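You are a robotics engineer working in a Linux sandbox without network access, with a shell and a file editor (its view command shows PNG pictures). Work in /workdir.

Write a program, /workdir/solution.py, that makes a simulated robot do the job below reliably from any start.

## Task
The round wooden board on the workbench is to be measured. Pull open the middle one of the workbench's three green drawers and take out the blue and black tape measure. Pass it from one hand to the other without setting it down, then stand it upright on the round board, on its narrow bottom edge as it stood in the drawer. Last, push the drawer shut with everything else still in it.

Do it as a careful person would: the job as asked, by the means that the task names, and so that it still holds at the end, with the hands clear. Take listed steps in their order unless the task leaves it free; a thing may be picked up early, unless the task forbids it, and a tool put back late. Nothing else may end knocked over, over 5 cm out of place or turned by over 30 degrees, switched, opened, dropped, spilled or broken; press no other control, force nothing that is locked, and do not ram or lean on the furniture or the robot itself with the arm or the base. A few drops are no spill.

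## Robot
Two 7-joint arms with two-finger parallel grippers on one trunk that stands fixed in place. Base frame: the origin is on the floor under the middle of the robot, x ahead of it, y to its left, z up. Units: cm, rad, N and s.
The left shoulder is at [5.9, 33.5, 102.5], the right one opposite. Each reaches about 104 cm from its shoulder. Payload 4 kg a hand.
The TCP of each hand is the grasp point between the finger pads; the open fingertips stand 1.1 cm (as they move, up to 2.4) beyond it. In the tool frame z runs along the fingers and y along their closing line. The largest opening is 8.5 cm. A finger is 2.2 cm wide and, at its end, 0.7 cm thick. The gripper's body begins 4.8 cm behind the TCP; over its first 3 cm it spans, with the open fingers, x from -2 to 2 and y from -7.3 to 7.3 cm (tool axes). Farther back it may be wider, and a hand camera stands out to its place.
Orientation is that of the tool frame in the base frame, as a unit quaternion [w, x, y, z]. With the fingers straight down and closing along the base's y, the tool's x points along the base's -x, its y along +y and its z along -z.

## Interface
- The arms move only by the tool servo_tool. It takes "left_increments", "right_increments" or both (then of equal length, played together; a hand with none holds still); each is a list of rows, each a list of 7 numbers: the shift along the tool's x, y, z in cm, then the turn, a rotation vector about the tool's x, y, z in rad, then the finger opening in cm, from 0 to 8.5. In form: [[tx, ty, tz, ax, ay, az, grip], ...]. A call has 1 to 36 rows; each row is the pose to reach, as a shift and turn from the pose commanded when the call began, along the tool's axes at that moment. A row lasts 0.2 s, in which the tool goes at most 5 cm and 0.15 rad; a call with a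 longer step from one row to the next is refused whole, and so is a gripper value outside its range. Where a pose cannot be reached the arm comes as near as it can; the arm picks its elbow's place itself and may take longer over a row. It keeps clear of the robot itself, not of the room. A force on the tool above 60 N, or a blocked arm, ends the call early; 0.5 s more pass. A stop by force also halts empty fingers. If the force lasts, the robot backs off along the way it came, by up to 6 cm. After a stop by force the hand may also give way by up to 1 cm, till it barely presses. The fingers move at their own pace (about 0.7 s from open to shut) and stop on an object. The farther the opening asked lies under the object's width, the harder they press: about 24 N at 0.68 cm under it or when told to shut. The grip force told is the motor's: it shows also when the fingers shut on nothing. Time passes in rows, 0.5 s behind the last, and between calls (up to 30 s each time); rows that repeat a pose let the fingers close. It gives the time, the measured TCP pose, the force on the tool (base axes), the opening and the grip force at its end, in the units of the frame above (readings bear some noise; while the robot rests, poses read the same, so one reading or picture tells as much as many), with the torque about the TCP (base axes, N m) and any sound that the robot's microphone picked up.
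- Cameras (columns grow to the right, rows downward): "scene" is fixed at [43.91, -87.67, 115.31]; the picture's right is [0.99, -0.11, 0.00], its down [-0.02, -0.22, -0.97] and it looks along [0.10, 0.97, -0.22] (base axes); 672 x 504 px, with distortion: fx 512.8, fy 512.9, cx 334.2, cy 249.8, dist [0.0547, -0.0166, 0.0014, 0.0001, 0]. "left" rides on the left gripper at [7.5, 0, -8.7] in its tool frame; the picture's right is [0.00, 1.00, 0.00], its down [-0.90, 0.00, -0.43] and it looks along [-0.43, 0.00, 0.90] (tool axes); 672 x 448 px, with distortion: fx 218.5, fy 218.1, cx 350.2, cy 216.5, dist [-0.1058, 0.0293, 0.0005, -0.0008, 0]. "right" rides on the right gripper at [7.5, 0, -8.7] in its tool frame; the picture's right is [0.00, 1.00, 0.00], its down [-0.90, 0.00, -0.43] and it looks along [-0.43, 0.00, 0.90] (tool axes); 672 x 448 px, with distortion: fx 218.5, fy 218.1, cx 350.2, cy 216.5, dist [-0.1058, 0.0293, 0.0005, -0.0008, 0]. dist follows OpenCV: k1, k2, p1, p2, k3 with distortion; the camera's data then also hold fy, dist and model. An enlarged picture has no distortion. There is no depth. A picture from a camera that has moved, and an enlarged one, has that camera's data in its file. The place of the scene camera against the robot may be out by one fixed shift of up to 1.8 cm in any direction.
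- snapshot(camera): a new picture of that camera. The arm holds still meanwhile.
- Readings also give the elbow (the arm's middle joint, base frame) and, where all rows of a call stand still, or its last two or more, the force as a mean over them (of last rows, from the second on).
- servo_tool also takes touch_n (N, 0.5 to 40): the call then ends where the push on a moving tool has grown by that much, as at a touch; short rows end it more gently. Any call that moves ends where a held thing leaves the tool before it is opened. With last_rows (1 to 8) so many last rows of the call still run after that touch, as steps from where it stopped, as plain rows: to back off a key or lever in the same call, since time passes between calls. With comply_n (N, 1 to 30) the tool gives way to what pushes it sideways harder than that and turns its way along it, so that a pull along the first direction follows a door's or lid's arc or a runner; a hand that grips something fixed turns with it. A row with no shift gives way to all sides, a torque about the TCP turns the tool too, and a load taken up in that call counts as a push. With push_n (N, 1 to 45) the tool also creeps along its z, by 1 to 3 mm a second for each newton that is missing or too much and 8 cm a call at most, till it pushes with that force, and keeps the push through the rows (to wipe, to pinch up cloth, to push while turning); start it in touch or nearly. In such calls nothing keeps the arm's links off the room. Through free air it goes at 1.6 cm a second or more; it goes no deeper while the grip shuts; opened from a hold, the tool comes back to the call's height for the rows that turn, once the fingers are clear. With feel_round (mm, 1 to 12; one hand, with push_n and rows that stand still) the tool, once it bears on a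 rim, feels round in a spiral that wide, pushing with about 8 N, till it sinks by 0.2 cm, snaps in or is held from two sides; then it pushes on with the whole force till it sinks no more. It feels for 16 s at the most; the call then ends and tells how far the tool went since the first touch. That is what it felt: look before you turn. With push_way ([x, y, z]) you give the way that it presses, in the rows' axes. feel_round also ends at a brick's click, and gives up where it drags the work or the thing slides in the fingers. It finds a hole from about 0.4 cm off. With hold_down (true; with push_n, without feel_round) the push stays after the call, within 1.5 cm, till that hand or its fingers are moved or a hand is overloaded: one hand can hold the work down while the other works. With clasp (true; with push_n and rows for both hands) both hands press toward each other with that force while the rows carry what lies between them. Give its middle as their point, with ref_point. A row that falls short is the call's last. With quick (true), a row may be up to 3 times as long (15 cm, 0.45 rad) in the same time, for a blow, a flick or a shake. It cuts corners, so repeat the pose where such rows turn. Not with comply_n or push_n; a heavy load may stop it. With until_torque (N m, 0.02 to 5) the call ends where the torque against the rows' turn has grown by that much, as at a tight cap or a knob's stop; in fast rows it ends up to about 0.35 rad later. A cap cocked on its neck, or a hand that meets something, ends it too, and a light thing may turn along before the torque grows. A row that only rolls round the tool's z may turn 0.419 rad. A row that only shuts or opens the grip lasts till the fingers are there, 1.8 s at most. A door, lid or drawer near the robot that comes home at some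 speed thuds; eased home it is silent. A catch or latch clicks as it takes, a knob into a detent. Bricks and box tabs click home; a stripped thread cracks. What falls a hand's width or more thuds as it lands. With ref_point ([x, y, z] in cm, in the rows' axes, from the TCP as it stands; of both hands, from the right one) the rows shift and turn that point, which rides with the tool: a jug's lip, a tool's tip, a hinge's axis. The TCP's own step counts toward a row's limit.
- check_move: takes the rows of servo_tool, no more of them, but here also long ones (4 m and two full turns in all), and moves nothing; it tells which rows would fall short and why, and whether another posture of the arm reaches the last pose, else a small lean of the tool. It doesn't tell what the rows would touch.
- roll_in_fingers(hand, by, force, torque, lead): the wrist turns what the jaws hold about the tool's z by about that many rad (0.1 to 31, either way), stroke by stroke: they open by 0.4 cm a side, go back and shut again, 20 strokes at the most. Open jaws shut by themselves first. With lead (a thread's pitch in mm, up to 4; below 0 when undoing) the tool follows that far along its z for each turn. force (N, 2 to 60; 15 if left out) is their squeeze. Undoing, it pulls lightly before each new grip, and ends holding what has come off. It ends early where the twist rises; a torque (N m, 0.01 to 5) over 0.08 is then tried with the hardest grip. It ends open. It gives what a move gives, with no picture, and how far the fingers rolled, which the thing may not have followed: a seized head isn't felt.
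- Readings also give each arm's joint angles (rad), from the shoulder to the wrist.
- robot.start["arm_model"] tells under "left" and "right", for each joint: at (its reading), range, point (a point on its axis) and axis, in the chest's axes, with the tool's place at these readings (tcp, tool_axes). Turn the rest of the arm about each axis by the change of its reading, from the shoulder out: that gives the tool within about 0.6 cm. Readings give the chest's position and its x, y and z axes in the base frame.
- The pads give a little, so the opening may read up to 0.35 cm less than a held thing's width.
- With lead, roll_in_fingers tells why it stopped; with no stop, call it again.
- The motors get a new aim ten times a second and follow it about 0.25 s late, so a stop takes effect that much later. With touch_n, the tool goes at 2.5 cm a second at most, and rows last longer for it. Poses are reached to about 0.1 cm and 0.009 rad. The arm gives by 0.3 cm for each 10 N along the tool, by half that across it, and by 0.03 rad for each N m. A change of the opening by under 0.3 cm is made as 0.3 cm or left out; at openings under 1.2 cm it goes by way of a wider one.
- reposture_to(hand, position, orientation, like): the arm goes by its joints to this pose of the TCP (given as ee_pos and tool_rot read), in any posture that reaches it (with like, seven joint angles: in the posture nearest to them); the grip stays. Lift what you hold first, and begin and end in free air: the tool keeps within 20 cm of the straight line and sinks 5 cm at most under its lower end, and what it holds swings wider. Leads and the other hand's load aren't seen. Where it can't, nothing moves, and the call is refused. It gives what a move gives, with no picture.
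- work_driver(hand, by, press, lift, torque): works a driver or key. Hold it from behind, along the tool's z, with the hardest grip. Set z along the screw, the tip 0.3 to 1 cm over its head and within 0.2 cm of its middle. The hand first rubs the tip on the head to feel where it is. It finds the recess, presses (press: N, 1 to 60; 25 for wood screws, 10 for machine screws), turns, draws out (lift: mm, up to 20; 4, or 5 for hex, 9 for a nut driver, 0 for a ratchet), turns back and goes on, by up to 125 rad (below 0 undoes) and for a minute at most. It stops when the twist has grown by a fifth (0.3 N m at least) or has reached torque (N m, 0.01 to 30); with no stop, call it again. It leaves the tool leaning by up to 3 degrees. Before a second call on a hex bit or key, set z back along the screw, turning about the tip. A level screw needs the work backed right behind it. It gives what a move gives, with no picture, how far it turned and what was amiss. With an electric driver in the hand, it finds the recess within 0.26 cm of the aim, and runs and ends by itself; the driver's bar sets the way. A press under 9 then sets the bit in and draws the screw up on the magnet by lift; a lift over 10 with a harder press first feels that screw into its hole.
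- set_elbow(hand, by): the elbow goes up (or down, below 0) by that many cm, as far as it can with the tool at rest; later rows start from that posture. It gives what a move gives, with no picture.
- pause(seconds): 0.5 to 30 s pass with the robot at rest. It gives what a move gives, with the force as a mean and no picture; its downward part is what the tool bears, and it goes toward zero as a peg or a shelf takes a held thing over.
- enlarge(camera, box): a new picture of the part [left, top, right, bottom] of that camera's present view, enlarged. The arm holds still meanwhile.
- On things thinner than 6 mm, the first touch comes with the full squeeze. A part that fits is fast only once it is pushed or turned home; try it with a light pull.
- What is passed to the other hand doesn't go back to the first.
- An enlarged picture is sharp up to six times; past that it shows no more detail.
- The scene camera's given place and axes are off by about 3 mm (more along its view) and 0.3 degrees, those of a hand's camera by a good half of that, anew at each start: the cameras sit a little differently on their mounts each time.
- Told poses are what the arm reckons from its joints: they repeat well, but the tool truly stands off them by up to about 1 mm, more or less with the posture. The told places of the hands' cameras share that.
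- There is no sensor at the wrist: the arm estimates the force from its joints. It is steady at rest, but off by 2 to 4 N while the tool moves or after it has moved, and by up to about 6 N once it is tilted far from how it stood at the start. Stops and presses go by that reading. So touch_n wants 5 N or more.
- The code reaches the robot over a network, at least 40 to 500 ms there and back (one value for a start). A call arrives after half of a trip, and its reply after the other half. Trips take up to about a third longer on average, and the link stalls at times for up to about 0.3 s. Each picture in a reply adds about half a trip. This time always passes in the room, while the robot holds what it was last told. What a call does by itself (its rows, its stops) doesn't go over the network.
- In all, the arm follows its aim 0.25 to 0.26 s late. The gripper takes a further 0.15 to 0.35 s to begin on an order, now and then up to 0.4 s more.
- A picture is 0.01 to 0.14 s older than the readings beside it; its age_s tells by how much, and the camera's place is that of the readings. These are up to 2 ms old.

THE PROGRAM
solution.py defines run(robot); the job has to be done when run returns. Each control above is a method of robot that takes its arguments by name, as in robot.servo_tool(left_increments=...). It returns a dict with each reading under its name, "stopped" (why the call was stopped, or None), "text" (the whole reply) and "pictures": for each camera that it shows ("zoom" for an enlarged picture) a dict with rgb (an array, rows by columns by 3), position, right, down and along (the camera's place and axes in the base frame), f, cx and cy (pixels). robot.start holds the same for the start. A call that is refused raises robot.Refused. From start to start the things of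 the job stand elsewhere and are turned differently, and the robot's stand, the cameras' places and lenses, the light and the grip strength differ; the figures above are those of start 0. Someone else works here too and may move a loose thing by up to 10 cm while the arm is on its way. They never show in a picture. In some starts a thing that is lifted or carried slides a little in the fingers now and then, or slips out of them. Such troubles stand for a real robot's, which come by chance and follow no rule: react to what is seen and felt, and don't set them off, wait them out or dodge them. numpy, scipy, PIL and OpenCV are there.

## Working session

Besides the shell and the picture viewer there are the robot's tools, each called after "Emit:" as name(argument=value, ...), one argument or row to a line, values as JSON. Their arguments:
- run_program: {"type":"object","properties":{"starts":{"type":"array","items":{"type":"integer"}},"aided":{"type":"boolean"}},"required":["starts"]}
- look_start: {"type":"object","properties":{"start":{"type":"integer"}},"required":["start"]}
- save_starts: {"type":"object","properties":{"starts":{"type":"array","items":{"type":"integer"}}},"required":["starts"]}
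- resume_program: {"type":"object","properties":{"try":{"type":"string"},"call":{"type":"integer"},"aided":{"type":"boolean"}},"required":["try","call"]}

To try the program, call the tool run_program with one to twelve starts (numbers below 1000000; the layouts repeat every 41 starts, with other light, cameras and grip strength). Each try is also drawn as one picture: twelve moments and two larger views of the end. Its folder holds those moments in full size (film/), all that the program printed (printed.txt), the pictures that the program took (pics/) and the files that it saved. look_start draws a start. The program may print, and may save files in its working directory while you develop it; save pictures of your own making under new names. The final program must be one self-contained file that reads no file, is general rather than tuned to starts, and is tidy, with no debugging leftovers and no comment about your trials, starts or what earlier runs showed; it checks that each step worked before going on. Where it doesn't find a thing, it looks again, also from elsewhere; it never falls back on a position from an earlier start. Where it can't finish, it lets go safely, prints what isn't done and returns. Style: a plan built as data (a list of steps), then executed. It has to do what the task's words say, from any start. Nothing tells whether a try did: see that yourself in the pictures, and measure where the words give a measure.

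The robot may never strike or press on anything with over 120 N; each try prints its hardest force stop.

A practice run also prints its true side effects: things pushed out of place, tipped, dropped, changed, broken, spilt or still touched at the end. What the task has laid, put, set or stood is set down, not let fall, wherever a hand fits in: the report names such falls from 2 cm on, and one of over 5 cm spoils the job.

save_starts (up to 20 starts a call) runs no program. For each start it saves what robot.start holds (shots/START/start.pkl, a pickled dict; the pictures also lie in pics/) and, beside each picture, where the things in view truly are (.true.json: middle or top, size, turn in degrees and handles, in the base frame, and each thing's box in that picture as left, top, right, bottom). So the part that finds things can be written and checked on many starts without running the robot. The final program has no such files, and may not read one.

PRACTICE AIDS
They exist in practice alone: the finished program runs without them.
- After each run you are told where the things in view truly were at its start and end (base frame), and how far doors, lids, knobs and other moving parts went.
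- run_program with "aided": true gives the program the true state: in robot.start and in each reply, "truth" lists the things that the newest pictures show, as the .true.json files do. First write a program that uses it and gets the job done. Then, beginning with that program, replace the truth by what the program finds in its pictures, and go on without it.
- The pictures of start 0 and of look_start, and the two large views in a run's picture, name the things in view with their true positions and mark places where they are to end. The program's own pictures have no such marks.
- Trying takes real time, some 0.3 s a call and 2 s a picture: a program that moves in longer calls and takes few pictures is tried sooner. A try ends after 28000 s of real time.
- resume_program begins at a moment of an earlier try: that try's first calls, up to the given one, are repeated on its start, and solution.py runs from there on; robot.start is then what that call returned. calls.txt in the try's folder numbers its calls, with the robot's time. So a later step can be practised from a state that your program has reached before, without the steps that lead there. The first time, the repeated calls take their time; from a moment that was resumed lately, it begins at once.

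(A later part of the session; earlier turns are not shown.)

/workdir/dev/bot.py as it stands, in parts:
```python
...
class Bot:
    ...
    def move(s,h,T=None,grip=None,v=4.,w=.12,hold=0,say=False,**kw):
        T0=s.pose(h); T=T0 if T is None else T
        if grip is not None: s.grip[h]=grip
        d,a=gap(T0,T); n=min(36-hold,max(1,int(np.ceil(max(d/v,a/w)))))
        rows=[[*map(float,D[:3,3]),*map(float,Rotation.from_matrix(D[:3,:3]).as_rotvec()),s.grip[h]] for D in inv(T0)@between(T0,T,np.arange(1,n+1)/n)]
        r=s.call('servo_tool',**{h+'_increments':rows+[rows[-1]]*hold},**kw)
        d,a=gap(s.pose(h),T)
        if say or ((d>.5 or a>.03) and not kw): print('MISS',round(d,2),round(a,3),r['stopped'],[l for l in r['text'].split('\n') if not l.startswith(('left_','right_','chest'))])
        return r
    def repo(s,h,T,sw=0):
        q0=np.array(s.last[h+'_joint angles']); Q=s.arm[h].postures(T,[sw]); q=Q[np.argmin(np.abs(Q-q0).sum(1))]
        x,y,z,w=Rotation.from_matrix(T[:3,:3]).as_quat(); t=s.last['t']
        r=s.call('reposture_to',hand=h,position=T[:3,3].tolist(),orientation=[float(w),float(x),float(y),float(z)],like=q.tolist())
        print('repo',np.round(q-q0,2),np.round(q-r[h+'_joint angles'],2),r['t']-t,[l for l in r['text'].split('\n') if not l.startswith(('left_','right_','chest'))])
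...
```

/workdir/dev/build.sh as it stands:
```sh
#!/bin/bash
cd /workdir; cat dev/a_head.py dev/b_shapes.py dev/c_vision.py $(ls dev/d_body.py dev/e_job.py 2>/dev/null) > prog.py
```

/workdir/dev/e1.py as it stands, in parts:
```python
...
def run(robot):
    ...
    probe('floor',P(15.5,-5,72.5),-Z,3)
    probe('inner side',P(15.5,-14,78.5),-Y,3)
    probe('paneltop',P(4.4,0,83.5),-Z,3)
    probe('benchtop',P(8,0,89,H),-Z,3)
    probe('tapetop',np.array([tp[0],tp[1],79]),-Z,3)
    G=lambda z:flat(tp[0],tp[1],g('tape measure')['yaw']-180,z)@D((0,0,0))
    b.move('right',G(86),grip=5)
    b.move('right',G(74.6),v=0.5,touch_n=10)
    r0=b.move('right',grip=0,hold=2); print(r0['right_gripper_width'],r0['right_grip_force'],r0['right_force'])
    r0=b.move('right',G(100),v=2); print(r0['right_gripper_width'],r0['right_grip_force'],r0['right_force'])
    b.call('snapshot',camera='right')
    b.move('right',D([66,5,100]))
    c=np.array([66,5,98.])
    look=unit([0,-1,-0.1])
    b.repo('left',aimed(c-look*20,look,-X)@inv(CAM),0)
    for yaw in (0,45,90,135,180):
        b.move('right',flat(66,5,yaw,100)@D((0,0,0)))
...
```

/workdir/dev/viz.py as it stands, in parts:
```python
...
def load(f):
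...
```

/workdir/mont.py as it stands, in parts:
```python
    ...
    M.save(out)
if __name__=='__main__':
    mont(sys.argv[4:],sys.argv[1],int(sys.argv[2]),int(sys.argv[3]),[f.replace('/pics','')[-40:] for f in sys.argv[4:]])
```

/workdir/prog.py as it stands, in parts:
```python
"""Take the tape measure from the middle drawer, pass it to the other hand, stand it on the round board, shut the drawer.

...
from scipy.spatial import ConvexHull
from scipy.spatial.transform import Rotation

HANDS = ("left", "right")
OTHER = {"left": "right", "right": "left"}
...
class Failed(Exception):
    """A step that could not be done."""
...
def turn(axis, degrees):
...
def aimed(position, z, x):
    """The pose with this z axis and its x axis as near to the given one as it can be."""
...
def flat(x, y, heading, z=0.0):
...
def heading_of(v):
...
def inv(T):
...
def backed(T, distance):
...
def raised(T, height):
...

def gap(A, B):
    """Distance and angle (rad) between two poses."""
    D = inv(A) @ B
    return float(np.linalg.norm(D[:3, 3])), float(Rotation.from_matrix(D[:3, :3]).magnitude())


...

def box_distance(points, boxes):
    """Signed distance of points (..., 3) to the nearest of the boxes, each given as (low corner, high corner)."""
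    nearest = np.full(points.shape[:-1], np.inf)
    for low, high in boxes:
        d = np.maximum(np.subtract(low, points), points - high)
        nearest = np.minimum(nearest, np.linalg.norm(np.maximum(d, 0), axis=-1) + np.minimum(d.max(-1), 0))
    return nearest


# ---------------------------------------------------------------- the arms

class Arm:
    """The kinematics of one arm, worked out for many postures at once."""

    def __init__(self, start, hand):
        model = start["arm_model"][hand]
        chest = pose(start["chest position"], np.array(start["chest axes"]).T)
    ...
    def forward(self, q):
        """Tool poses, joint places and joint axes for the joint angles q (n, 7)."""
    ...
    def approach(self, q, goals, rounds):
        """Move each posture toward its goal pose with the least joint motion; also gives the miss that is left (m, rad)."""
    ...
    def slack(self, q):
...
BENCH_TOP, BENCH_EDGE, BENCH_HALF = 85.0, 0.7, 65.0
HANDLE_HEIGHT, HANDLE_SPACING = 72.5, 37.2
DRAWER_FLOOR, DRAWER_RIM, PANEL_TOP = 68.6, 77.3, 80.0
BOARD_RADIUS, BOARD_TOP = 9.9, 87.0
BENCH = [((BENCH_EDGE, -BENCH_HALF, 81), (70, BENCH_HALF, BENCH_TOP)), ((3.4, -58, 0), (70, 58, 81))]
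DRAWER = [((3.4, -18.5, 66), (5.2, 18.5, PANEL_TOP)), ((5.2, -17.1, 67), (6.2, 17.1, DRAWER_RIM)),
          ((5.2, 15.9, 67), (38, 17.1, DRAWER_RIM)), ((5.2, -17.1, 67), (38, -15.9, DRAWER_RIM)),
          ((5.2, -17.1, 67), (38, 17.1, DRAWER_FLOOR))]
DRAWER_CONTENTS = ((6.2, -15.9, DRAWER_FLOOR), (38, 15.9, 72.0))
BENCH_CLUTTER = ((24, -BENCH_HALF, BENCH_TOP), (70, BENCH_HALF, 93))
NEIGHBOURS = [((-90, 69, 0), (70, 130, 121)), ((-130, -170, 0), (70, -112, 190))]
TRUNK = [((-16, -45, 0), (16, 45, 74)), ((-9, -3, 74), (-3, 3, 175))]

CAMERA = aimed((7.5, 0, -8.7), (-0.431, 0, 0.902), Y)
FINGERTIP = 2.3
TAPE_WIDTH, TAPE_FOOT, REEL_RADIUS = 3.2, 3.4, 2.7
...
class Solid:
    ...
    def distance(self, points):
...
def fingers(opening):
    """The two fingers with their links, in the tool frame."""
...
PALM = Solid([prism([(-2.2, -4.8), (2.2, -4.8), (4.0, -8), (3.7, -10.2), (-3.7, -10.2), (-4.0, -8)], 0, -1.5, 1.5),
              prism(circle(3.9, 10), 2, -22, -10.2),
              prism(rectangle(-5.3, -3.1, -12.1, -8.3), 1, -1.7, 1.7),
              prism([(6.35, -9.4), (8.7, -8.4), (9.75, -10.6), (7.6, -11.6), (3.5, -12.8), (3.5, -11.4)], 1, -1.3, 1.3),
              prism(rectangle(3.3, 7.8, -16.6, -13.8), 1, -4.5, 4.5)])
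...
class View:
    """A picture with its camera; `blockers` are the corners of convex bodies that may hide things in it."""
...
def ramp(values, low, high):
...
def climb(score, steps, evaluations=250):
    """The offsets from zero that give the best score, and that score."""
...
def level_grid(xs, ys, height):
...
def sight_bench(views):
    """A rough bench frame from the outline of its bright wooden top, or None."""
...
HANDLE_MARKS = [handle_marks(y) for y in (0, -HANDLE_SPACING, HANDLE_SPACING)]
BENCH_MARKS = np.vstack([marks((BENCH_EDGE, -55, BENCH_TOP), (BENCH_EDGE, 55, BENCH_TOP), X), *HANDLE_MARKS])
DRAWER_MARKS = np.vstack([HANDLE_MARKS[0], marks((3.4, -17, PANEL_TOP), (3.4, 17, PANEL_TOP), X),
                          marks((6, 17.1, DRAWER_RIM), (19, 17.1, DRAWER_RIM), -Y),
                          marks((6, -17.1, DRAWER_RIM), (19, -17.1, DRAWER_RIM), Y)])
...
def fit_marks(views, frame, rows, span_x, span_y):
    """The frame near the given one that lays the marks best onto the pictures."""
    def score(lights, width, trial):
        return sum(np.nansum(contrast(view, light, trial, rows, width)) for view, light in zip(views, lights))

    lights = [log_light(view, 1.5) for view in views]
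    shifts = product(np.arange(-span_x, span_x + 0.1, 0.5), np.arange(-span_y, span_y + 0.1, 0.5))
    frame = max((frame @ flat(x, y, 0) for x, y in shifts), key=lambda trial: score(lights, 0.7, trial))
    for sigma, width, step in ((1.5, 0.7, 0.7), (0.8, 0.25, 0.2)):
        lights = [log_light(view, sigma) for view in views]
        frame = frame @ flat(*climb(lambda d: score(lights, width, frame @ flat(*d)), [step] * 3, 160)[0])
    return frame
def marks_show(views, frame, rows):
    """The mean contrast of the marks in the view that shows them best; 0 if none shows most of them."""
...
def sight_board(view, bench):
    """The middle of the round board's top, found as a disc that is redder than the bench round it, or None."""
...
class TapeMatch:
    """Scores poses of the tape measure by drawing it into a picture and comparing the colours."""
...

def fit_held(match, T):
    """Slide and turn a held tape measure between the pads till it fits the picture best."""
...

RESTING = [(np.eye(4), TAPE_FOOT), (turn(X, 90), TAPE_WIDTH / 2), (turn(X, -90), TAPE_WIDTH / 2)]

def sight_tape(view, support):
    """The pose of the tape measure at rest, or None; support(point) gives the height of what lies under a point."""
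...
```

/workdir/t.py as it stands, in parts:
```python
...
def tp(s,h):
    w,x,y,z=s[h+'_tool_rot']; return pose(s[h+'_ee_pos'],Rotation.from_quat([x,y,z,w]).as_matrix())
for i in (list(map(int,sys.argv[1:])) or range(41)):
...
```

View /workdir/m.png

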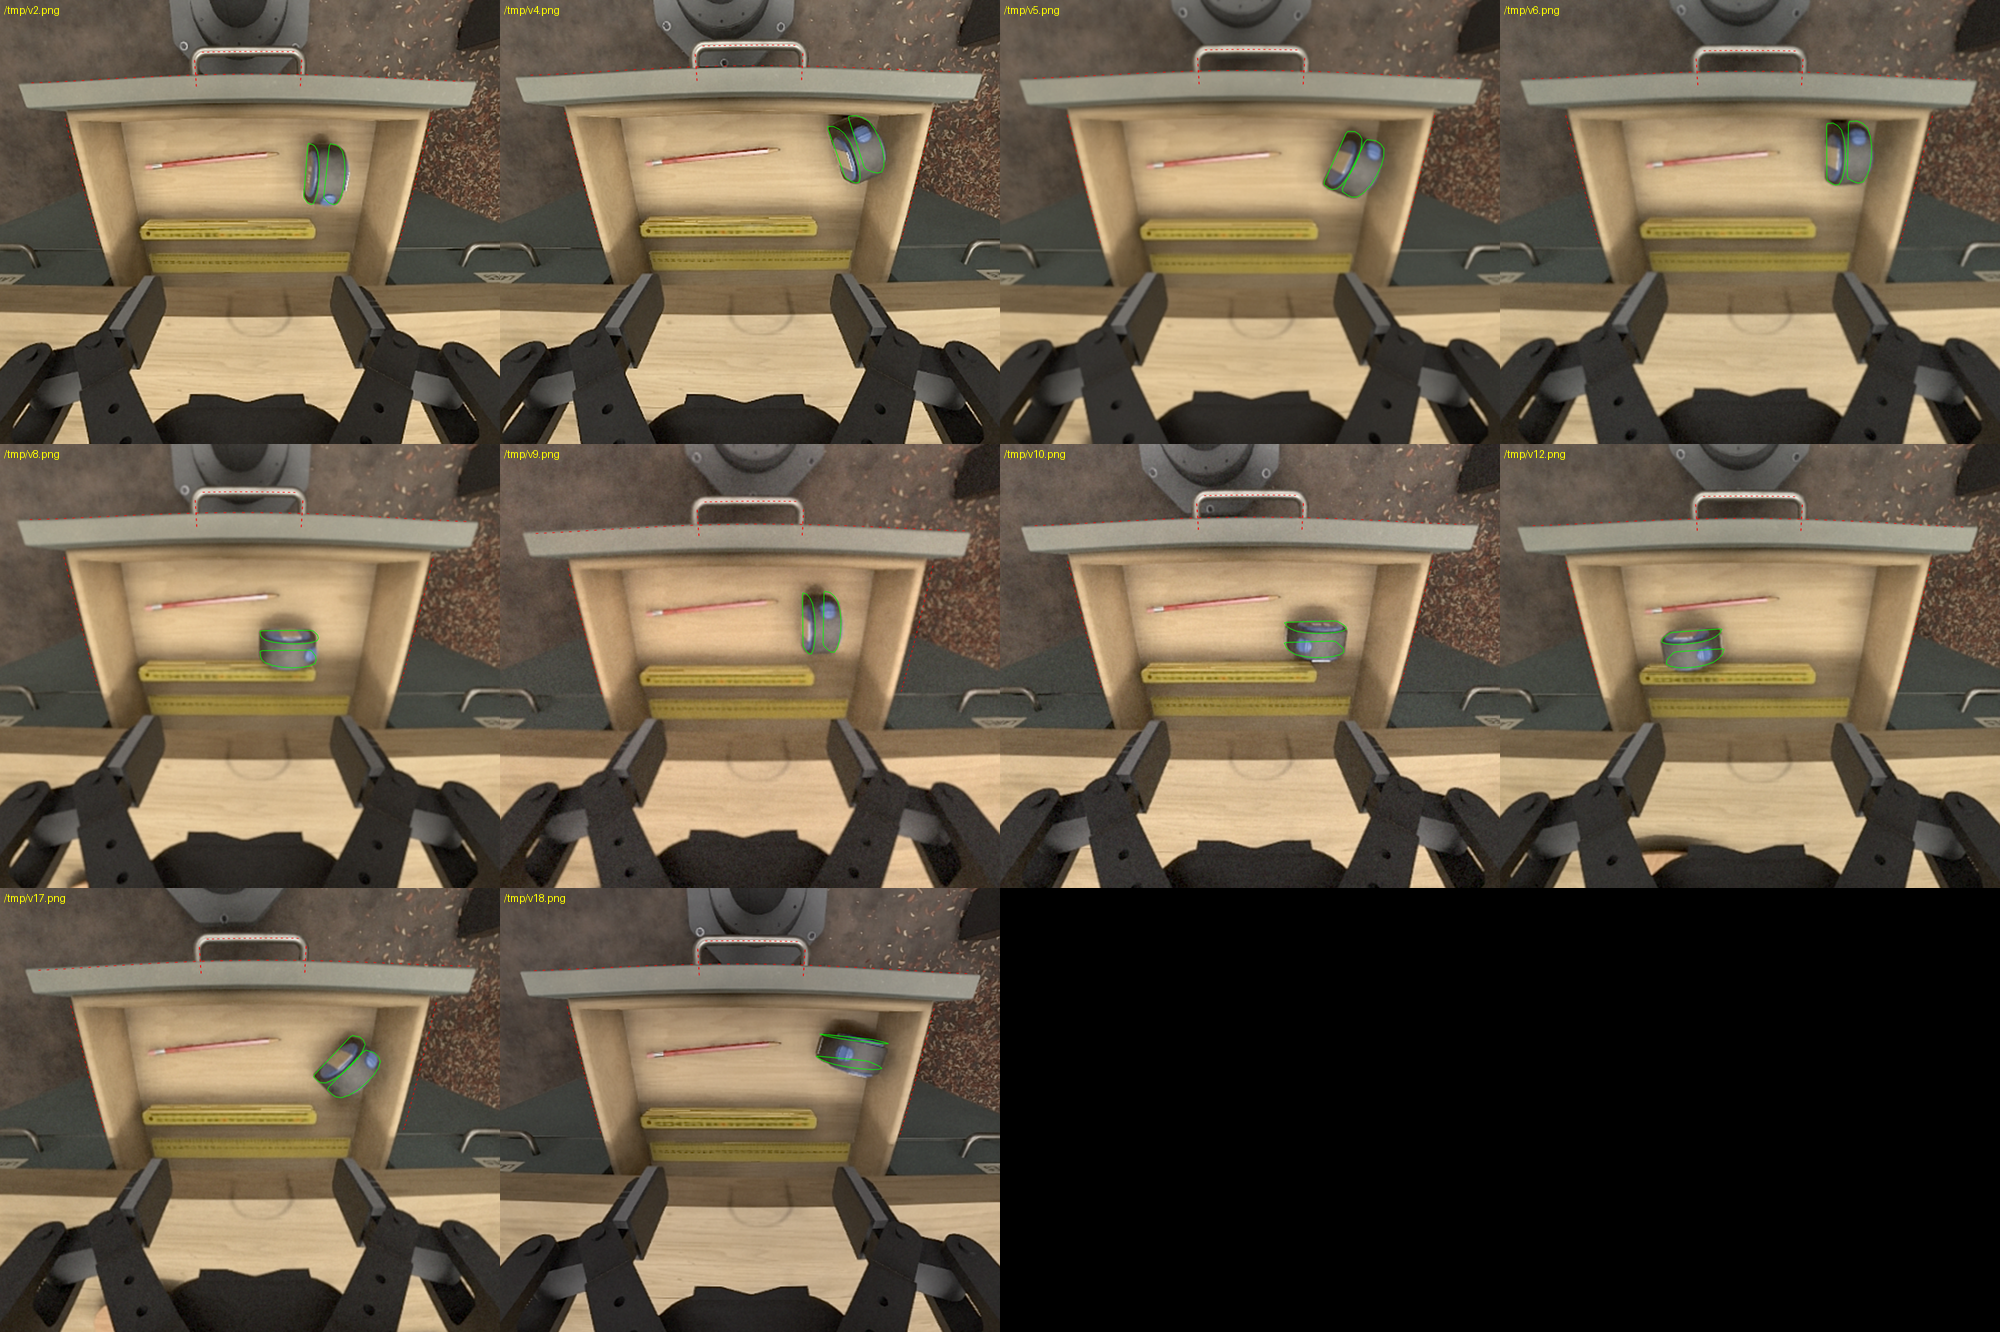

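```bash
cd /workdir; python3 - <<'E'
import re
s=open('dev/a_head.py').read()
a=s.index('def gap(A, B):'); b=s.index('def box_distance')
s=s[:a]+'''def as_row(T):
    """The shift and the rotation vector of one pose or of many."""
    return np.concatenate([T[..., :3, 3], Rotation.from_matrix(T[..., :3, :3]).as_rotvec()], -1)


def from_rows(rows):
    T = np.tile(np.eye(4), (len(rows), 1, 1))
    T[:, :3, 3], T[:, :3, :3] = rows[:, :3], Rotation.from_rotvec(rows[:, 3:]).as_matrix()
    return T


def gap(A, B):
    """Distance and angle (rad) between two poses."""
    return np.linalg.norm(as_row(inv(A) @ B).reshape(2, 3), axis=1)


def level_distance(a, b):
    return np.linalg.norm(np.subtract(a, b)[..., :2], axis=-1)


'''+s[b:]
s=s.replace('''# ---------------------------------------------------------------- the arms
''','''# ---------------------------------------------------------------- the arms

ARM_BALLS = 11
HAND_BALLS = np.array([(0, 0, -10), (0, 4, -6), (0, -4, -6), (0, 3, -0.5), (0, -3, -0.5), (7, 0, -10.5), (5, 0, -15)])
BALL_RADII = np.array([5.2] * ARM_BALLS + [4.5, 3.5, 3.5, 3, 3, 3, 4.5])

''')
s+='''
    def balls(self, q):
        """The middles of balls that cover the arm and the hand."""
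        T, points, _ = self.forward(q)
        shoulder, elbow, wrist, palm = points[:, 1], points[:, 3], points[:, 5], carry(T, [(0, 0, -17)])[:, 0]
        links = [np.linspace(shoulder, elbow, 6, axis=1)[:, 2:], np.linspace(elbow, wrist, 6, axis=1)[:, 1:],
                 np.linspace(wrist, palm, 3, axis=1)[:, 1:]]
        return np.concatenate([*links, carry(T, HAND_BALLS)], 1)
'''
open('dev/a_head.py','w').write(s)
s=open('dev/b_shapes.py').read()
s=s.replace('''TRUNK = [((-16, -45, 0), (16, 45, 74)), ((-9, -3, 74), (-3, 3, 175))]''','''TRUNK = [((-16, -45, 0), (16, 45, 74)), ((-9, -3, 74), (-3, 3, 175)),
         ((1.4, 29, 74), (10.4, 38, 98)), ((1.4, -38, 74), (10.4, -29, 98))]''')
s=s.replace('''DRAWER_CONTENTS =''','''DRAWER_BULK = ((-0.6, -18.5, 66), (38, 18.5, PANEL_TOP))
DRAWER_CONTENTS =''')
open('dev/b_shapes.py','w').write(s)
s=open('dev/c_vision.py').read()
a=s.index('def fit_held'); b=s.index('RESTING =')
s=s[:a]+'''def fit_held(matches, T):
    """Slide and turn a held tape measure between the pads till it fits the pictures best."""
    def moved(d):
        return T @ pose((d[0], 0, d[1])) @ turn(Y, d[2])

    def score(d):
        return sum(match.score(moved(d)) for match in matches) - 15 * np.sum(np.square(d / (1, 1, 10)))

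    slides = np.arange(-2.0, 2.1, 0.5)
    rough = max(np.array(list(product(slides, slides, np.arange(-48, 49, 12)))), key=score)
    return moved(rough + climb(lambda d: score(rough + d), (0.3, 0.3, 5))[0])


'''+s[b:]
open('dev/c_vision.py','w').write(s)
E
cat > dev/d_body.py <<'E'


# ---------------------------------------------------------------- moving

FREE, CARRYING, CAREFUL, FEELING = 3.5, 2.0, 0.8, 0.2  # cm a row
WIDE_OPEN = 8.5

Option = namedtuple("Option", "hand penalty poses detail", defaults=[None])
Route = namedtuple("Route", "cost option posture")


class Body:
    """The robot: its newest readings, its pictures, and moves that keep clear of the known obstacles."""

    def __init__(self, robot):
        self.robot, self.readings = robot, robot.start
        self.arms = {hand: Arm(robot.start, hand) for hand in HANDS}
        self.orders = dict.fromkeys(HANDS, WIDE_OPEN)
        self.obstacles = {"trunk": (np.eye(4), TRUNK)}

    def pose(self, hand):
        axes = Rotation.from_quat(np.roll(self.readings[hand + "_tool_rot"], -1)).as_matrix()
        return pose(self.readings[hand + "_ee_pos"], axes)

    def joints(self, hand):
        return np.array([self.readings[hand + "_joint angles"]], float)

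    def opening(self, hand):
        return self.readings[hand + "_gripper_width"]

    def view(self, picture):
        parts = {hand: fingers(round(self.opening(hand), 1)).parts + PALM.parts[:1] for hand in HANDS}
        return View(picture, [carry(self.pose(hand), part) for hand in HANDS for part in parts[hand]])

    def look(self, camera):
        return self.view(self.robot.snapshot(camera=camera)["pictures"][camera])

    def servo(self, hand, rows, **more):
        rows = [[*map(float, row), float(self.orders[hand])] for row in rows]
        self.readings = self.robot.servo_tool(**{hand + "_increments": rows}, **more)

    def grip(self, hand, opening):
        """Open or shut the fingers; gives the opening that they reach."""
        self.orders[hand] = opening
        self.servo(hand, np.zeros((4, 6)))
        return self.opening(hand)

    def probe(self, hand, goal, pace, **more):
        """Go straight toward a pose till something stops the hand; gives the distance that is left."""
        for _ in range(3):
            way = as_row(inv(self.pose(hand)) @ goal)
            count = int(max(np.linalg.norm(way[:3]) / pace, np.linalg.norm(way[3:]) / min(0.13, 0.06 * pace))) + 1
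            self.servo(hand, np.outer(np.arange(1, count + 1)[:36] / count, way), **more)
            if self.readings["stopped"] or count <= 36:
                break
        return gap(self.pose(hand), goal)[0]

    def move(self, hand, goal, pace=FREE):
        if self.probe(hand, goal, pace) > 1.2 or gap(self.pose(hand), goal)[1] > 0.08:
            raise Failed(f"the {hand} hand did not get through: {self.readings['stopped'] or 'out of reach'}")

    def swing(self, hand, posture):
        """Go to a posture by the joints, in short stretches."""
        start = self.joints(hand)[0]
        for q in np.linspace(start, posture, int(np.abs(posture - start).max() / 1.3) + 2)[1:]:
            T = self.arms[hand].forward(q[None])[0][0]
            self.readings = self.robot.reposture_to(
                hand=hand, position=T[:3, 3].tolist(), like=q.tolist(),
                orientation=np.roll(Rotation.from_matrix(T[:3, :3]).as_quat(), 1).tolist())
            if self.readings["stopped"] or np.abs(self.joints(hand) - q).max() > 0.4:
                raise Failed(f"the {hand} arm did not take the posture asked")

    def strain(self, hand, q, with_hand=False, with_other=True):
        """What postures cost for being near a joint's end, an obstacle or the other arm; infinite if too near."""
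        arm, count = self.arms[hand], None if with_hand else ARM_BALLS
        balls = arm.balls(q)[:, :count]
        room = [box_distance(carry(inv(frame), balls), boxes) for frame, boxes in self.obstacles.values()]
        if with_other:
            others = self.arms[OTHER[hand]].balls(self.joints(OTHER[hand]))[0]
            room.append((cdist(balls.reshape(-1, 3), others) - BALL_RADII).min(1).reshape(len(q), -1) - 1)
        clearance = (np.min(room, 0) - BALL_RADII[:count]).min(1)
        margins = np.array([clearance / 8, arm.slack(q) / 0.4, (np.abs(q[:, 3]) - 0.2) / 0.6])
        cost = (4 * ramp(margins, 1, 0) ** 2).sum(0) + ramp(np.abs(q[:, 5]), 0.4, 0) + ramp(balls[:, 3, 2], 125, 90)
        return np.where(margins.min(0) > 0.15, cost, np.inf)

    def comfort(self, hand, goal):
        """The strain of the best posture for a pose, wherever the other arm may be."""
        q = self.arms[hand].postures(goal, (-50, -25, 0, 25, 50))
        return self.strain(hand, q, with_other=False).min() if len(q) else np.inf

    def trace(self, hand, q, starts, ends, **checks):
        """Follow straight ways as the servo would; gives the postures at their ends and the worst strain on each."""
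        ways = as_row(inv(starts) @ ends)
        count = int(max(np.linalg.norm(ways[:, :3], axis=1).max() / 5, np.linalg.norm(ways[:, 3:], axis=1).max() / 0.2)) + 1
        q, worst = q.copy(), np.zeros(len(q))
        for share in np.arange(1, count + 1) / count:
            live = np.isfinite(worst)
            if live.any():
                q[live], miss = self.arms[hand].approach(q[live], starts[live] @ from_rows(share * ways[live]), 2)
                worst[live] = np.maximum(worst[live], np.where(miss < 5e-3, self.strain(hand, q[live], **checks), np.inf))
        return q, worst

    def routes(self, hand, options, straight=False, with_other=True):
        """The ways to run through the options' poses, cheapest first; their first pose is in free air."""
        if not options:
            return []
        poses, now = np.array([option.poses for option in options]), self.joints(hand)
        owners = np.arange(len(options))
        q, cost = self.trace(hand, now.repeat(len(options), 0), np.array([self.pose(hand)] * len(options)), poses[:, 0],
                             with_hand=not straight, with_other=with_other)
        if not straight:
            found = [self.arms[hand].postures(first) for first in poses[:, 0]]
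            postures = np.vstack(found)
            swings = [self.strain(hand, now + share * (postures - now), True, with_other)
                      for share in np.linspace(0.05, 1, 20) if len(postures)]
            owners = np.append(owners, np.repeat(owners, [len(each) for each in found]))
            q, cost = np.vstack([q, postures]), np.append(cost, np.max(swings, 0) + 1 if swings else [])
        cost = 0.3 * cost + 0.2 * np.abs(q - now).max(1) + np.array([option.penalty for option in options])[owners]
        kept = np.flatnonzero(np.isfinite(cost))
        ends, worst = q[kept], np.zeros(len(kept))
        for stretch in range(1, poses.shape[1]):
            if not len(kept):
                return []
            ends, strain = self.trace(hand, ends, *poses[owners[kept], stretch - 1:stretch + 1].swapaxes(0, 1),
                                      with_other=with_other)
            live = np.isfinite(strain)
            kept, ends, worst = kept[live], ends[live], np.maximum(worst, strain)[live]
        return sorted((Route(cost[k] + strain, options[owners[k]], q[k] if k >= len(options) else None)
                       for k, strain in zip(kept, worst)), key=lambda route: route.cost)

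    def begin(self, options, straight=False):
        """Take a hand to the first pose of the option that suits it best; gives that option."""
        for attempt in range(3):
            routes = sorted((route for hand in HANDS for route in self.routes(
                hand, [option for option in options if option.hand == hand], straight)), key=lambda route: route.cost)
            if not routes:
                break
            _, option, posture = routes[min(3 * attempt, len(routes) - 1)]
            try:
                if posture is None:
                    self.move(option.hand, option.poses[0], CARRYING if straight else FREE)
                else:
                    self.swing(option.hand, posture)
                return option
            except self.robot.Refused:
                continue
        raise Failed("no clear way for the arm")

    def make_way(self, hand, places):
        """Rest a hand high up on its own side, away from these places."""
        def crowding(point):
            return 8 * ramp(level_distance(places, point).min(), 45, 15)

        if self.pose(hand)[2, 3] > 100 and crowding(self.pose(hand)[:3, 3]) < 1:
            return
        shoulder = self.arms[hand].shoulder
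        rests = [flat(*shoulder[:2], np.sign(shoulder[1]) * outward) @ aimed((38, 0, 110), -Z, camera_side)
                 for outward in range(-20, 101, 20) for camera_side in (X, Y, -X, -Y)]
        self.orders[hand] = WIDE_OPEN
        self.begin([Option(hand, crowding(rest[:3, 3]), [rest]) for rest in rests])
E
sed -i 's/^from scipy.spatial.transform import Rotation/from scipy.spatial.distance import cdist\nfrom scipy.spatial.transform import Rotation/' dev/a_head.py
cat > dev/e_job.py <<'E'


# ---------------------------------------------------------------- grips on the tape measure

Grasp = namedtuple("Grasp", "flaw grip entry opening")

PAD = level_grid(np.linspace(-1, 1, 7), np.linspace(-1.3, FINGERTIP - 0.1, 12), 0).reshape(-1, 3)[:, [0, 2, 1]]
CARRY_HEIGHT = BOARD_TOP + TAPE_FOOT + 2.6


def face_grip(x, z, tilt):
    """A grip on the two faces in the tape frame: from above, tilted toward +x, with the camera on that side."""
    return pose((x, 0, z)) @ turn(Y, tilt) @ aimed((0, 0, 0), -Z, X)


def pad_cover(grip):
    """The share of a finger pad that lies on the reel."""
    return ramp(np.linalg.norm(carry(grip, PAD)[:, [0, 2]], axis=1), REEL_RADIUS + 0.5, REEL_RADIUS - 0.3).mean()


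def hand_points(opening):
    return np.vstack([fingers(round(opening, 1)).points, PALM.points])


def headroom(points, obstacles, margin=0.2):
    """How far points have to rise to be over all the boxes beside and below them."""
    rise = 0.0
    for frame, boxes in obstacles:
        x, y, z = carry(inv(frame), points).T
        for low, high in boxes:
            over = (x > low[0] - margin) & (x < high[0] + margin) & (y > low[1] - margin) & (y < high[1] + margin)
            rise = max(rise, high[2] + margin - z[over].min(initial=np.inf))
    return rise


def top_grasp(tape, tilt, obstacles):
    """The best grasp with this tilt on a standing tape measure, for a hand that comes straight down."""
    grasps = []
    for lean, x, gaps in product((0, -4, 4), (0.3, 1.0), product((0.9, 0.5, 0.2), repeat=2)):
        opening = TAPE_WIDTH + sum(gaps)
        entry = pose((0, (gaps[0] - gaps[1]) / 2, 0)) @ face_grip(x, 2.6, tilt)
        entry[:3, :3] = turn(X, lean)[:3, :3] @ entry[:3, :3]
        rise = headroom(carry(tape @ entry, hand_points(opening)), obstacles)
        grip = face_grip(x, 2.6 + rise, tilt)
        flaw = 8 * ramp(pad_cover(grip), 0.5, 0.0) ** 2 + sum(0.08 / each for each in gaps) + 0.1 * abs(lean) - 0.3 * x
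        if pad_cover(grip) > 0.1:
            grasps.append(Grasp(flaw + 0.5 * abs(gaps[0] - gaps[1]), grip, raised(entry, rise), opening))
    return min(grasps, key=lambda grasp: grasp.flaw, default=None)


def side_grip(held_by):
    """The second hand's grip in the tape frame: from -x, clear of the first hand and of what the tape is to stand on."""
    first = fingers(TAPE_WIDTH + 1.6)
    second = hand_points(6.0)[::2]
    grips = [face_grip(x, z, -tilt) for x, z, tilt in
             product(np.arange(-3.6, -1.1, 0.3), np.arange(-1.5, 0.7, 0.3), (60, 66, 72))]
    for grip in sorted(grips, key=lambda grip: -pad_cover(grip)):
        points = carry(grip, second)
        if pad_cover(grip) < 0.25 or points[:, 2].min() < 0.7 - TAPE_FOOT:
            continue
        points = carry(inv(held_by), np.vstack([points, carry(grip, fingers(TAPE_WIDTH).points)]))
        if first.distance(points).min() > 0.6 and PALM.distance(points).min() > 1.2:
            return grip
    raise Failed("no room for the second hand on the tape measure")


def facing(heading, pitch, camera_side):
    """A tool frame that points along a heading, pitched down; the camera is on top (1) or underneath (-1)."""
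    return turn(Z, heading) @ turn(Y, pitch) @ aimed((0, 0, 0), X, camera_side * Z)


# ---------------------------------------------------------------- the job

class Job:
    """What is known of the room, and the steps that change it."""

    def __init__(self, robot):
        self.body = Body(robot)
        self.first_views = [self.body.view(robot.start["pictures"][camera]) for camera in (*HANDS, "scene")]
        self.bench = self.drawer = self.board = self.tape = None
        self.giver = self.taker = self.hold = self.meeting = None

    # ------------------------------------------------------------ knowing where things are

    def pulled(self):
        return -(inv(self.bench) @ self.drawer)[0, 3]

    def put_drawer(self, frame):
        self.drawer = frame
        self.body.obstacles["drawer"] = (frame, [DRAWER_BULK])

    def support(self, point):
        """The height of what lies under a point, or None."""
        x, y, _ = carry(inv(self.bench), point)
        if level_distance(point, self.board) < BOARD_RADIUS:
            return BOARD_TOP
        if x > BENCH_EDGE:
            return BENCH_TOP if abs(y) < BENCH_HALF else None
        return DRAWER_FLOOR if x > 4 - self.pulled() and abs(y) < 18 else None

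    def holds(self, hand):
        return self.body.orders[hand] == 0 and self.body.opening(hand) > TAPE_WIDTH - 0.6

    def look_at(self, hands, target, distance=30, aside=0):
        """Bring a hand's camera to bear on a point; gives that hand and its view."""
        options = []
        for hand, heading, pitch in product(hands, (0, -30, 30), (90, 70, 50)):
            tool = facing(heading_of(self.bench[:3, 0]) + aside + heading, pitch, -1)
            tool[:3, 3] = target - (tool @ CAMERA @ (0, 0, distance, 1))[:3]
            options.append(Option(hand, abs(heading) / 30 + (90 - pitch) / 15, [tool]))
        hand = self.body.begin(options).hand
        if self.body.orders[hand] != WIDE_OPEN:
            self.body.grip(hand, WIDE_OPEN)
        return hand, self.body.look(hand)

    def see_drawer(self, view, span=1.5):
        frame = fit_marks([view], self.drawer, DRAWER_MARKS, span, 1)
        if marks_show([view], frame, DRAWER_MARKS) > 0.35:
            self.put_drawer(frame)
            return True
        return False

    def see_tape(self, view):
        self.tape = sight_tape(view, self.support)
        return self.tape is not None

    def see_hold(self, hand, cameras):
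        """Measure how the tape measure sits in a hand; gives the first camera's view."""
        views = [self.body.look(camera) for camera in cameras]
        tape = self.body.pose(hand) @ self.hold
        self.hold = inv(self.body.pose(hand)) @ fit_held([TapeMatch(view, tape[:3, 3]) for view in views], tape)
        return views[0]

    def see_board(self, view):
        board = sight_board(view, self.bench)
        if board is not None:
            self.board = board
        return board is not None

    def find_bench(self):
        views = self.first_views
        for about in (0, 25, -50, None):
            bench = sight_bench(views)
            if bench is not None:
                bench = fit_marks(views[:2], bench, BENCH_MARKS, 1.5, 18)
                shown = [marks_show(views[:2], bench, rows) > 0.2 for rows in HANDLE_MARKS]
                if shown[0] and any(shown[1:]):
                    self.bench = bench
                    self.body.obstacles["bench"] = (bench, [*BENCH, BENCH_CLUTTER, *NEIGHBOURS])
                    return self.put_drawer(bench)
            if about is not None:
                for hand in HANDS:
                    self.body.probe(hand, raised(self.body.pose(hand), 2) @ turn(Z, about) @ turn(Y, -6), FREE)
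                views = [self.body.look(camera) for camera in (*HANDS, "scene")]
        raise Failed("the workbench with its three drawers is not to be seen")

    def find_board(self):
        if any(self.see_board(view) for view in self.first_views[::-1]):
            return
        for y in (0, -30, 30):
            if self.see_board(self.look_at(HANDS, carry(self.bench, (25, y, BENCH_TOP)), 45)[1]):
                return
        raise Failed("the round board is not to be seen")

    def find_tape(self, hands, near):
        """Look for the tape measure: near a point, then in the drawer from three sides, then over the bench."""
        in_drawer = carry(self.drawer, (16, 0, DRAWER_FLOOR + 3))
        places = [(near, 0), (in_drawer, 0), (in_drawer, 40), (in_drawer, -40)]
        places += [(carry(self.bench, (18, y, BENCH_TOP)), 0) for y in (0, -30, 30)]
        for place, aside in places:
            if place is None:
                continue
            _, view = self.look_at(hands, place, 33, aside)
            if self.see_tape(view):
                return
        raise Failed("the tape measure is not to be seen")

    # ------------------------------------------------------------ the drawer

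    def handle_grip(self, pulled, pitch, camera_side, slant):
        """The hand on the handle; it is pitched down less near the bench, whose top overhangs the drawer."""
        level = aimed((0, 0, 0), X, camera_side * Y)
        return backed(self.bench @ pose((-pulled, 0, HANDLE_HEIGHT)) @ turn(Y, pitch) @ level @ turn(Y, slant), 0.5)

    def slide_options(self, start, end, penalty):
        options = []
        for hand, pitch, side, slant in product(HANDS, (45, 58), (1, -1), (0, -18, 18)):
            stops = (start, np.clip(8, *sorted((start, end))), end)
            grips = [self.handle_grip(pulled, np.interp(pulled, (8, 20), (35, pitch)), side, slant) for pulled in stops]
            poses = [backed(grips[0], 13), *grips, backed(grips[-1], 13)]
            options.append(Option(hand, penalty + abs(slant) / 25, poses, end))
        return options

    def slide_drawer(self, options):
        """Take the handle, draw or ease the drawer to where the best option ends and let go; gives the hand."""
        body = self.body
        hand, _, (_, first, middle, last, _), end = body.begin(options)
        start = self.drawer
        body.orders[hand] = 3.4
        body.move(hand, backed(first, 4))
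        try:
            if body.probe(hand, first, 0.5, touch_n=10) > 0.8 or not 0.5 < body.grip(hand, 0) < 1.7:
                raise Failed("the fingers missed the handle")
            try:
                inward = self.bench[:3, 0]
                body.move(hand, middle, 1.0)
                body.move(hand, last if end else pose(-1.5 * inward) @ last, 1.0)
                if not end:
                    body.probe(hand, pose(0.8 * inward) @ last, 0.12, touch_n=16)
            finally:
                self.put_drawer(start @ pose(((body.pose(hand) - first)[:3, 3] @ self.bench[:3, 0], 0, 0)))
            if body.opening(hand) < 0.5:
                raise Failed("the handle slipped from the fingers")
        finally:
            body.grip(hand, 3.0)
            body.probe(hand, backed(body.pose(hand), 13), CARRYING)
        return hand

    def open_drawer(self):
        options = []
        for end in (28, 25.5, 23, 21):
            front = carry(self.bench, np.linspace((3.4 - end, -18.5, 70), (3.4 - end, 18.5, 70), 20))
            handle = carry(self.bench, [(-end - 0.6, y, 72.5) for y in (-6, 6)])
            if box_distance(front, TRUNK).min() > 2.5 and box_distance(handle, TRUNK).min() > 6:
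                options += self.slide_options(self.pulled(), end, (28 - end) / 4)
        hand = self.slide_drawer(options)
        middle = carry(self.drawer, (16, 0, DRAWER_FLOOR + 3))
        self.body.make_way(OTHER[hand], [middle])
        view = self.look_at([hand], middle, 33)[1]
        if not self.see_drawer(view) and not self.see_drawer(view, 28) or self.pulled() < 19:
            raise Failed("the drawer is not open")
        self.see_tape(view)

    def shut_drawer(self):
        hand = self.slide_drawer(self.slide_options(self.pulled(), 0, 0))
        view = self.body.look(hand)
        handle = fit_marks([view], self.bench, HANDLE_MARKS[0], 2, 0)
        if abs(self.pulled()) > 1.2:
            raise Failed("the drawer is not shut")

    # ------------------------------------------------------------ the tape measure

    def standing_poses(self, hand):
        """Poses for the tape measure in the middle of the board, its +x turned away from this hand's shoulder."""
        outward = heading_of(self.board - self.body.arms[hand].shoulder)
        return [flat(*self.board[:2], outward + aside, BOARD_TOP + TAPE_FOOT) for aside in (0, -20, 20, -40, 40)]

    def meetings(self):
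        """The best poses of the tape measure for the pass, low over the bench, each with its cost for the taker."""
        body, side = self.body, 1 if self.giver == "left" else -1
        give, take = face_grip(1, 2.6, 10), face_grip(-2.1, -0.6, -66)
        places = []
        for y, heading, lean in product(range(-48, 49, 12), (15, 40, 65, 90), (0, 22, 44)):
            point = carry(self.bench, (10, y, CARRY_HEIGHT))
            place = pose(point) @ turn(Z, side * heading) @ turn(X, -side * lean)
            cost = body.comfort(self.giver, place @ give) + lean / 60 + (90 - heading) / 60
            if np.isfinite(cost):
                cost += (level_distance(point, self.tape[:3, 3]) + level_distance(point, self.board)) / 50
                places.append((cost + body.comfort(self.taker, place @ take), place))
        options = [Option(self.taker, cost, [backed(place @ take, 13), place @ take, raised(stand, 2.6) @ take], index)
                   for index, (cost, place) in enumerate(places) if cost <= sorted(c for c, _ in places)[:12][-1]
                   for stand in self.standing_poses(self.taker)[:3]]
        costs = {route.option.detail: route.cost for route in body.routes(self.taker, options, with_other=False)[::-1]}
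        return sorted(((cost, places[index][1]) for index, cost in costs.items()), key=lambda each: each[0])[:6]

    def pick_up(self, hand, goals):
        """Lift the standing tape measure with a grip that suits one of the goals; gives that goal."""
        body = self.body
        for _ in range(4):
            obstacles = [(self.bench, BENCH[:1]), (self.drawer, [*DRAWER, DRAWER_CONTENTS])]
            options = []
            for about, tilt in product((0, 180), (0, 15, 30)):
                tape = self.tape @ turn(Z, about)
                grasp = top_grasp(tape, tilt, obstacles)
                if grasp:
                    entry, rise = tape @ grasp.entry, CARRY_HEIGHT - tape[2, 3]
                    options += [Option(hand, cost + grasp.flaw, [raised(entry, max(rise - 3, 12)), entry, raised(entry, rise),
                                                                 goal @ grasp.grip], (about, tilt, grasp, goal))
                                for cost, goal in goals]
            _, _, (_, entry, _, _), (about, tilt, grasp, goal) = body.begin(options)
            body.orders[hand] = WIDE_OPEN
            body.move(hand, raised(entry, 9))
            expected, view = self.tape, body.look(hand)
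            if not self.see_tape(view):
                body.move(hand, raised(entry, 20))
                self.find_tape([hand], expected[:3, 3])
            if gap(expected, self.tape)[1] > np.pi / 2:
                about += 180
            grasp = top_grasp(self.tape @ turn(Z, about), tilt, obstacles)
            if grasp and np.all(gap(self.tape @ turn(Z, about) @ grasp.entry, entry) < (2.5, 0.35)):
                break
            body.move(hand, raised(body.pose(hand), 9))
        else:
            raise Failed("the tape measure does not stay where it was seen")
        entry = self.tape @ turn(Z, about) @ grasp.entry
        body.orders[hand] = grasp.opening
        body.move(hand, raised(entry, 9), CAREFUL)
        body.move(hand, raised(entry, 4), CAREFUL)
        if body.probe(hand, entry, 0.3, touch_n=8) > 0.5 or abs(body.grip(hand, 0) - TAPE_WIDTH) > 0.5:
            body.grip(hand, grasp.opening)
            body.probe(hand, raised(entry, 18), CARRYING)
            raise Failed("the fingers missed the tape measure")
        self.hold, self.about = inv(grasp.grip) @ turn(Z, about), about
        self.carry(hand, raised(entry, 5), CAREFUL)
        self.carry(hand, raised(entry, CARRY_HEIGHT - self.tape[2, 3]))
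        return goal

    def carry(self, hand, goal, pace=CARRYING):
        left = self.body.probe(hand, goal, pace)
        if left > 1.2 or self.body.readings["stopped"]:
            self.body.grip(hand, 0)
        if not self.holds(hand):
            self.tape = None
            raise Failed(f"the tape measure slipped from the {hand} hand")
        if left > 1.2:
            self.body.move(hand, goal, pace)

    def take_tape(self):
        if self.tape is None:
            self.find_tape([self.giver] if self.giver else HANDS, None)
        shoulders = {hand: arm.shoulder for hand, arm in self.body.arms.items()}
        self.giver = min(HANDS, key=lambda hand: max(level_distance(self.tape[:3, 3], shoulders[hand]) / 72,
                                                     level_distance(self.board, shoulders[OTHER[hand]]) / 97))
        self.taker = OTHER[self.giver]
        self.body.make_way(self.taker, [self.tape[:3, 3], carry(self.bench, (10, 0, 0))])
        self.meeting = self.pick_up(self.giver, self.meetings())

    def pass_tape(self):
        body, giver, taker = self.body, self.giver, self.taker
        if not self.holds(giver):
            self.take_tape()
        half = turn(Z, self.about)
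        self.carry(giver, self.meeting @ half @ inv(self.hold))
        grip = side_grip(half @ inv(self.hold))
        take = self.meeting @ grip
        body.orders[taker] = WIDE_OPEN
        body.begin([Option(taker, 0, [backed(take, 13), take, raised(stand, 2.6) @ grip]) for stand in self.standing_poses(taker)])
        self.see_hold(giver, (taker, giver))
        tape = body.pose(giver) @ self.hold
        take = tape @ half @ side_grip(half @ inv(self.hold))
        body.orders[taker] = 6.0
        body.move(taker, backed(take, 6), CARRYING)
        if body.probe(taker, take, 0.4, touch_n=8) > 0.6 or abs(body.grip(taker, 0) - TAPE_WIDTH) > 0.5:
            body.grip(taker, 6.0)
            body.probe(taker, backed(take, 13), CARRYING)
            raise Failed("the second hand missed the tape measure")
        self.hold = inv(body.pose(taker)) @ tape
        body.grip(giver, TAPE_WIDTH + 1.6)
        body.probe(giver, backed(body.pose(giver), 12), CARRYING)

    def stand_tape(self):
        body, hand = self.body, self.taker
        body.make_way(self.giver, [self.board, body.pose(hand)[:3, 3]])
        half = turn(Z, self.about)
        for _ in range(3):
            stand = body.begin([Option(hand, 0, [raised(stand, 4) @ half @ inv(self.hold), stand @ half @ inv(self.hold)], stand)
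                                for stand in self.standing_poses(hand)], straight=True).detail
            view = self.see_hold(hand, (hand, "scene")[:1])
            if self.see_board(view) and level_distance(self.board, stand[:3, 3]) < 4:
                break
        else:
            raise Failed("the round board is not to be seen")
        stand[:2, 3] = self.board[:2]
        down = stand @ half @ inv(self.hold)
        self.carry(hand, raised(down, 2), CAREFUL)
        if body.probe(hand, raised(down, -1.5), 0.12, touch_n=6) < 0.2:
            raise Failed("the tape measure did not meet the board")
        body.grip(hand, 6.0)
        body.move(hand, backed(body.pose(hand), 6), CAREFUL)
        body.orders[hand] = WIDE_OPEN
        body.move(hand, raised(backed(body.pose(hand), 6), 6))
        if not self.see_tape(body.look(hand)) or self.tape[2, 2] < 0.9 or self.support(self.tape[:3, 3]) != BOARD_TOP:
            raise Failed("the tape measure does not stand on the board")

    def clear_hands(self):
        for hand in HANDS:
            self.body.make_way(hand, [self.board, self.drawer[:3, 3]])


PLAN = [
    ("find the workbench", Job.find_bench),
    ("find the round board", Job.find_board),
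    ("pull the middle drawer open", Job.open_drawer),
    ("take the tape measure out", Job.take_tape),
    ("pass it to the other hand", Job.pass_tape),
    ("stand it on the round board", Job.stand_tape),
    ("move the hands away", Job.clear_hands),
    ("push the drawer shut", Job.shut_drawer),
    ("clear the hands", Job.clear_hands),
]
ATTEMPTS = 1


def run(robot):
    job = Job(robot)
    for number, (name, step) in enumerate(PLAN):
        for _ in range(ATTEMPTS):
            try:
                step(job)
                break
            except (Failed, robot.Refused) as trouble:
                print(f"{name}: {trouble}")
        else:
            print("Not done:", "; ".join(name for name, _ in PLAN[number:]))
            return
    print("Done.")
E
cat > dev/mock.py <<'E'
# kinematic stand-in for the robot: checks the planning over layouts without the simulator
import sys,pickle,json,os,time,traceback
sys.path.insert(0,'/workdir')
import prog
from prog import *
np.set_printoptions(precision=2,suppress=True,linewidth=200)
TAPES={0:(9.9,12.8,178),2:(12.7,9.1,-2),4:(10.4,12.5,-155),5:(11.6,12.2,160),6:(10.4,11.5,-176),8:(16.5,4.9,91),9:(13,8.8,-177),10:(15.2,8.3,-89),12:(16.1,-7.3,93),17:(13.5,11.9,138),18:(11.2,12.2,-100)}
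if os.path.exists('/workdir/dev/tapes.json'): TAPES.update({int(k):v for k,v in json.load(open('/workdir/dev/tapes.json')).items()})
class Mock:
    class Refused(Exception): pass
    def __init__(s,i):
        s.start=pickle.load(open(f'/workdir/shots/{i}/start.pkl','rb')); s.arm={h:Arm(s.start,h) for h in HANDS}
        s.q={h:np.array([s.start[h+'_joint angles']]) for h in HANDS}; s.w={h:8.5 for h in HANDS}; s.t=0; s.n=0; s.job=None; s.log=[]; s.hist=[]
    def reply(s,stopped=None):
        s.n+=1
        if s.n>300: raise RuntimeError('budget')
        r={'stopped':stopped,'t':s.t}
        for h in HANDS:
            T=s.arm[h].forward(s.q[h])[0][0]; r[h+'_ee_pos']=T[:3,3]; r[h+'_tool_rot']=np.roll(Rotation.from_matrix(T[:3,:3]).as_quat(),1)
            r[h+'_joint angles']=s.q[h][0]; r[h+'_gripper_width']=s.w[h]; r[h+'_force']=[0,0,0]
        s.hist.append({h:s.q[h].copy() for h in HANDS})
        return r
    def servo_tool(s,left_increments=None,right_increments=None,touch_n=None):
        h='left' if left_increments else 'right'; rows=np.array(left_increments or right_increments); assert len(rows)<=36
        T0=s.arm[h].forward(s.q[h])[0][0]; s.t+=.5; st=None
        if touch_n in (6,16): rows=rows[:int(len(rows)*.6)]; st='force'
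        for row in rows:
            q,miss=s.arm[h].approach(s.q[h],T0@from_rows(row[None,:6]),3); s.t+=.2
            if miss[0]>5e-3 or s.arm[h].slack(q)[0]<0: s.log.append(f'short {h} {q[0]}'); break
            s.q[h]=q
        g=rows[-1,6]; s.w[h]=g if g else (1.0 if T0[2,3]<73.5 and s.w[h]<3.5 else 3.2 if s.w[h]>3 else s.w[h])
        return s.reply(st)
    def reposture_to(s,hand,position,orientation,like):
        s.t+=3.3*np.abs(s.q[hand]-like).max(); s.q[hand]=np.array([like]); return s.reply()
    def snapshot(s,camera):
        s.t+=.4; return {'pictures':{camera:s.start['pictures'][camera]}}
def one(i,tape,verbose=False):
    m=Mock(i); job=Job(m); m.job=job; t0=time.time(); notes=[]
    def see_tape(view):
        job.tape=job.drawer@flat(*tape,DRAWER_FLOOR+TAPE_FOOT) if job.hold is None else flat(*job.board[:2],0,BOARD_TOP+TAPE_FOOT); return True
    job.see_tape=see_tape; job.see_drawer=lambda *a:True; job.see_hold=lambda *a:None; job.see_shut=lambda *a:True
    routes=job.body.routes; best=[]
    def logged(hand,options,*a,**k):
        r=routes(hand,options,*a,**k)
        if options: best.append(f"{hand[0]}{r[0].cost:.1f}{'s' if r[0].posture is not None else ''}" if r else hand[0]+'-')
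        return r
    job.body.routes=logged
    for name,step in PLAN:
        try:
            step(job); notes.append(step.__name__[:4]+':'+','.join(best)); best.clear()
            if step is Job.find_board:
                f=f'/workdir/shots/{i}/pics/000_scene.true.json'
                if os.path.exists(f): job.board=np.array([t for t in json.load(open(f))['things'] if 'board' in t['name']][0]['centre'])+Z
                job.see_board=lambda *a:True
            if step is Job.open_drawer: notes.append(f's={job.pulled():.0f}')
        except Failed as e:
            notes.append(f'FAILED {name}: {e} {best}')
            if verbose: traceback.print_exc()
            break
    print(i,tape,' '.join(notes[2:]),*m.log,f't={m.t:.0f} n={m.n} cpu={time.time()-t0:.0f}',flush=True)
    return m
if __name__=='__main__':
    keys=sorted(TAPES)
    for i in map(int,sys.argv[1:]): one(i,TAPES.get(i) or TAPES[keys[i%len(keys)]],len(sys.argv)==2)
E
bash dev/build.sh; timeout 500 python3 dev/mock.py 0
```

```text
0 (9.9, 12.8, 178) open:l1.6,r1.3,l0.2,r0.5 s=28 FAILED take the tape measure out: no clear way for the arm ['r0.2', 'r1.7s'] t=29 n=12 cpu=4Traceback (most recent call last):
  File "/workdir/dev/mock.py", line 50, in one
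    step(job); notes.append(step.__name__[:4]+':'+','.join(best)); best.clear()
    ~~~~^^^^^
  File "/workdir/prog.py", line 1035, in take_tape
    self.meeting = self.pick_up(self.giver, self.meetings())
                   ~~~~~~~~~~~~^^^^^^^^^^^^^^^^^^^^^^^^^^^^^
  File "/workdir/prog.py", line 989, in pick_up
    _, _, (_, entry, _, _), (about, tilt, grasp, goal) = body.begin(options)
                                                         ~~~~~~~~~~^^^^^^^^^
  File "/workdir/prog.py", line 696, in begin
    raise Failed("no clear way for the arm")
prog.Failed: no clear way for the arm
```

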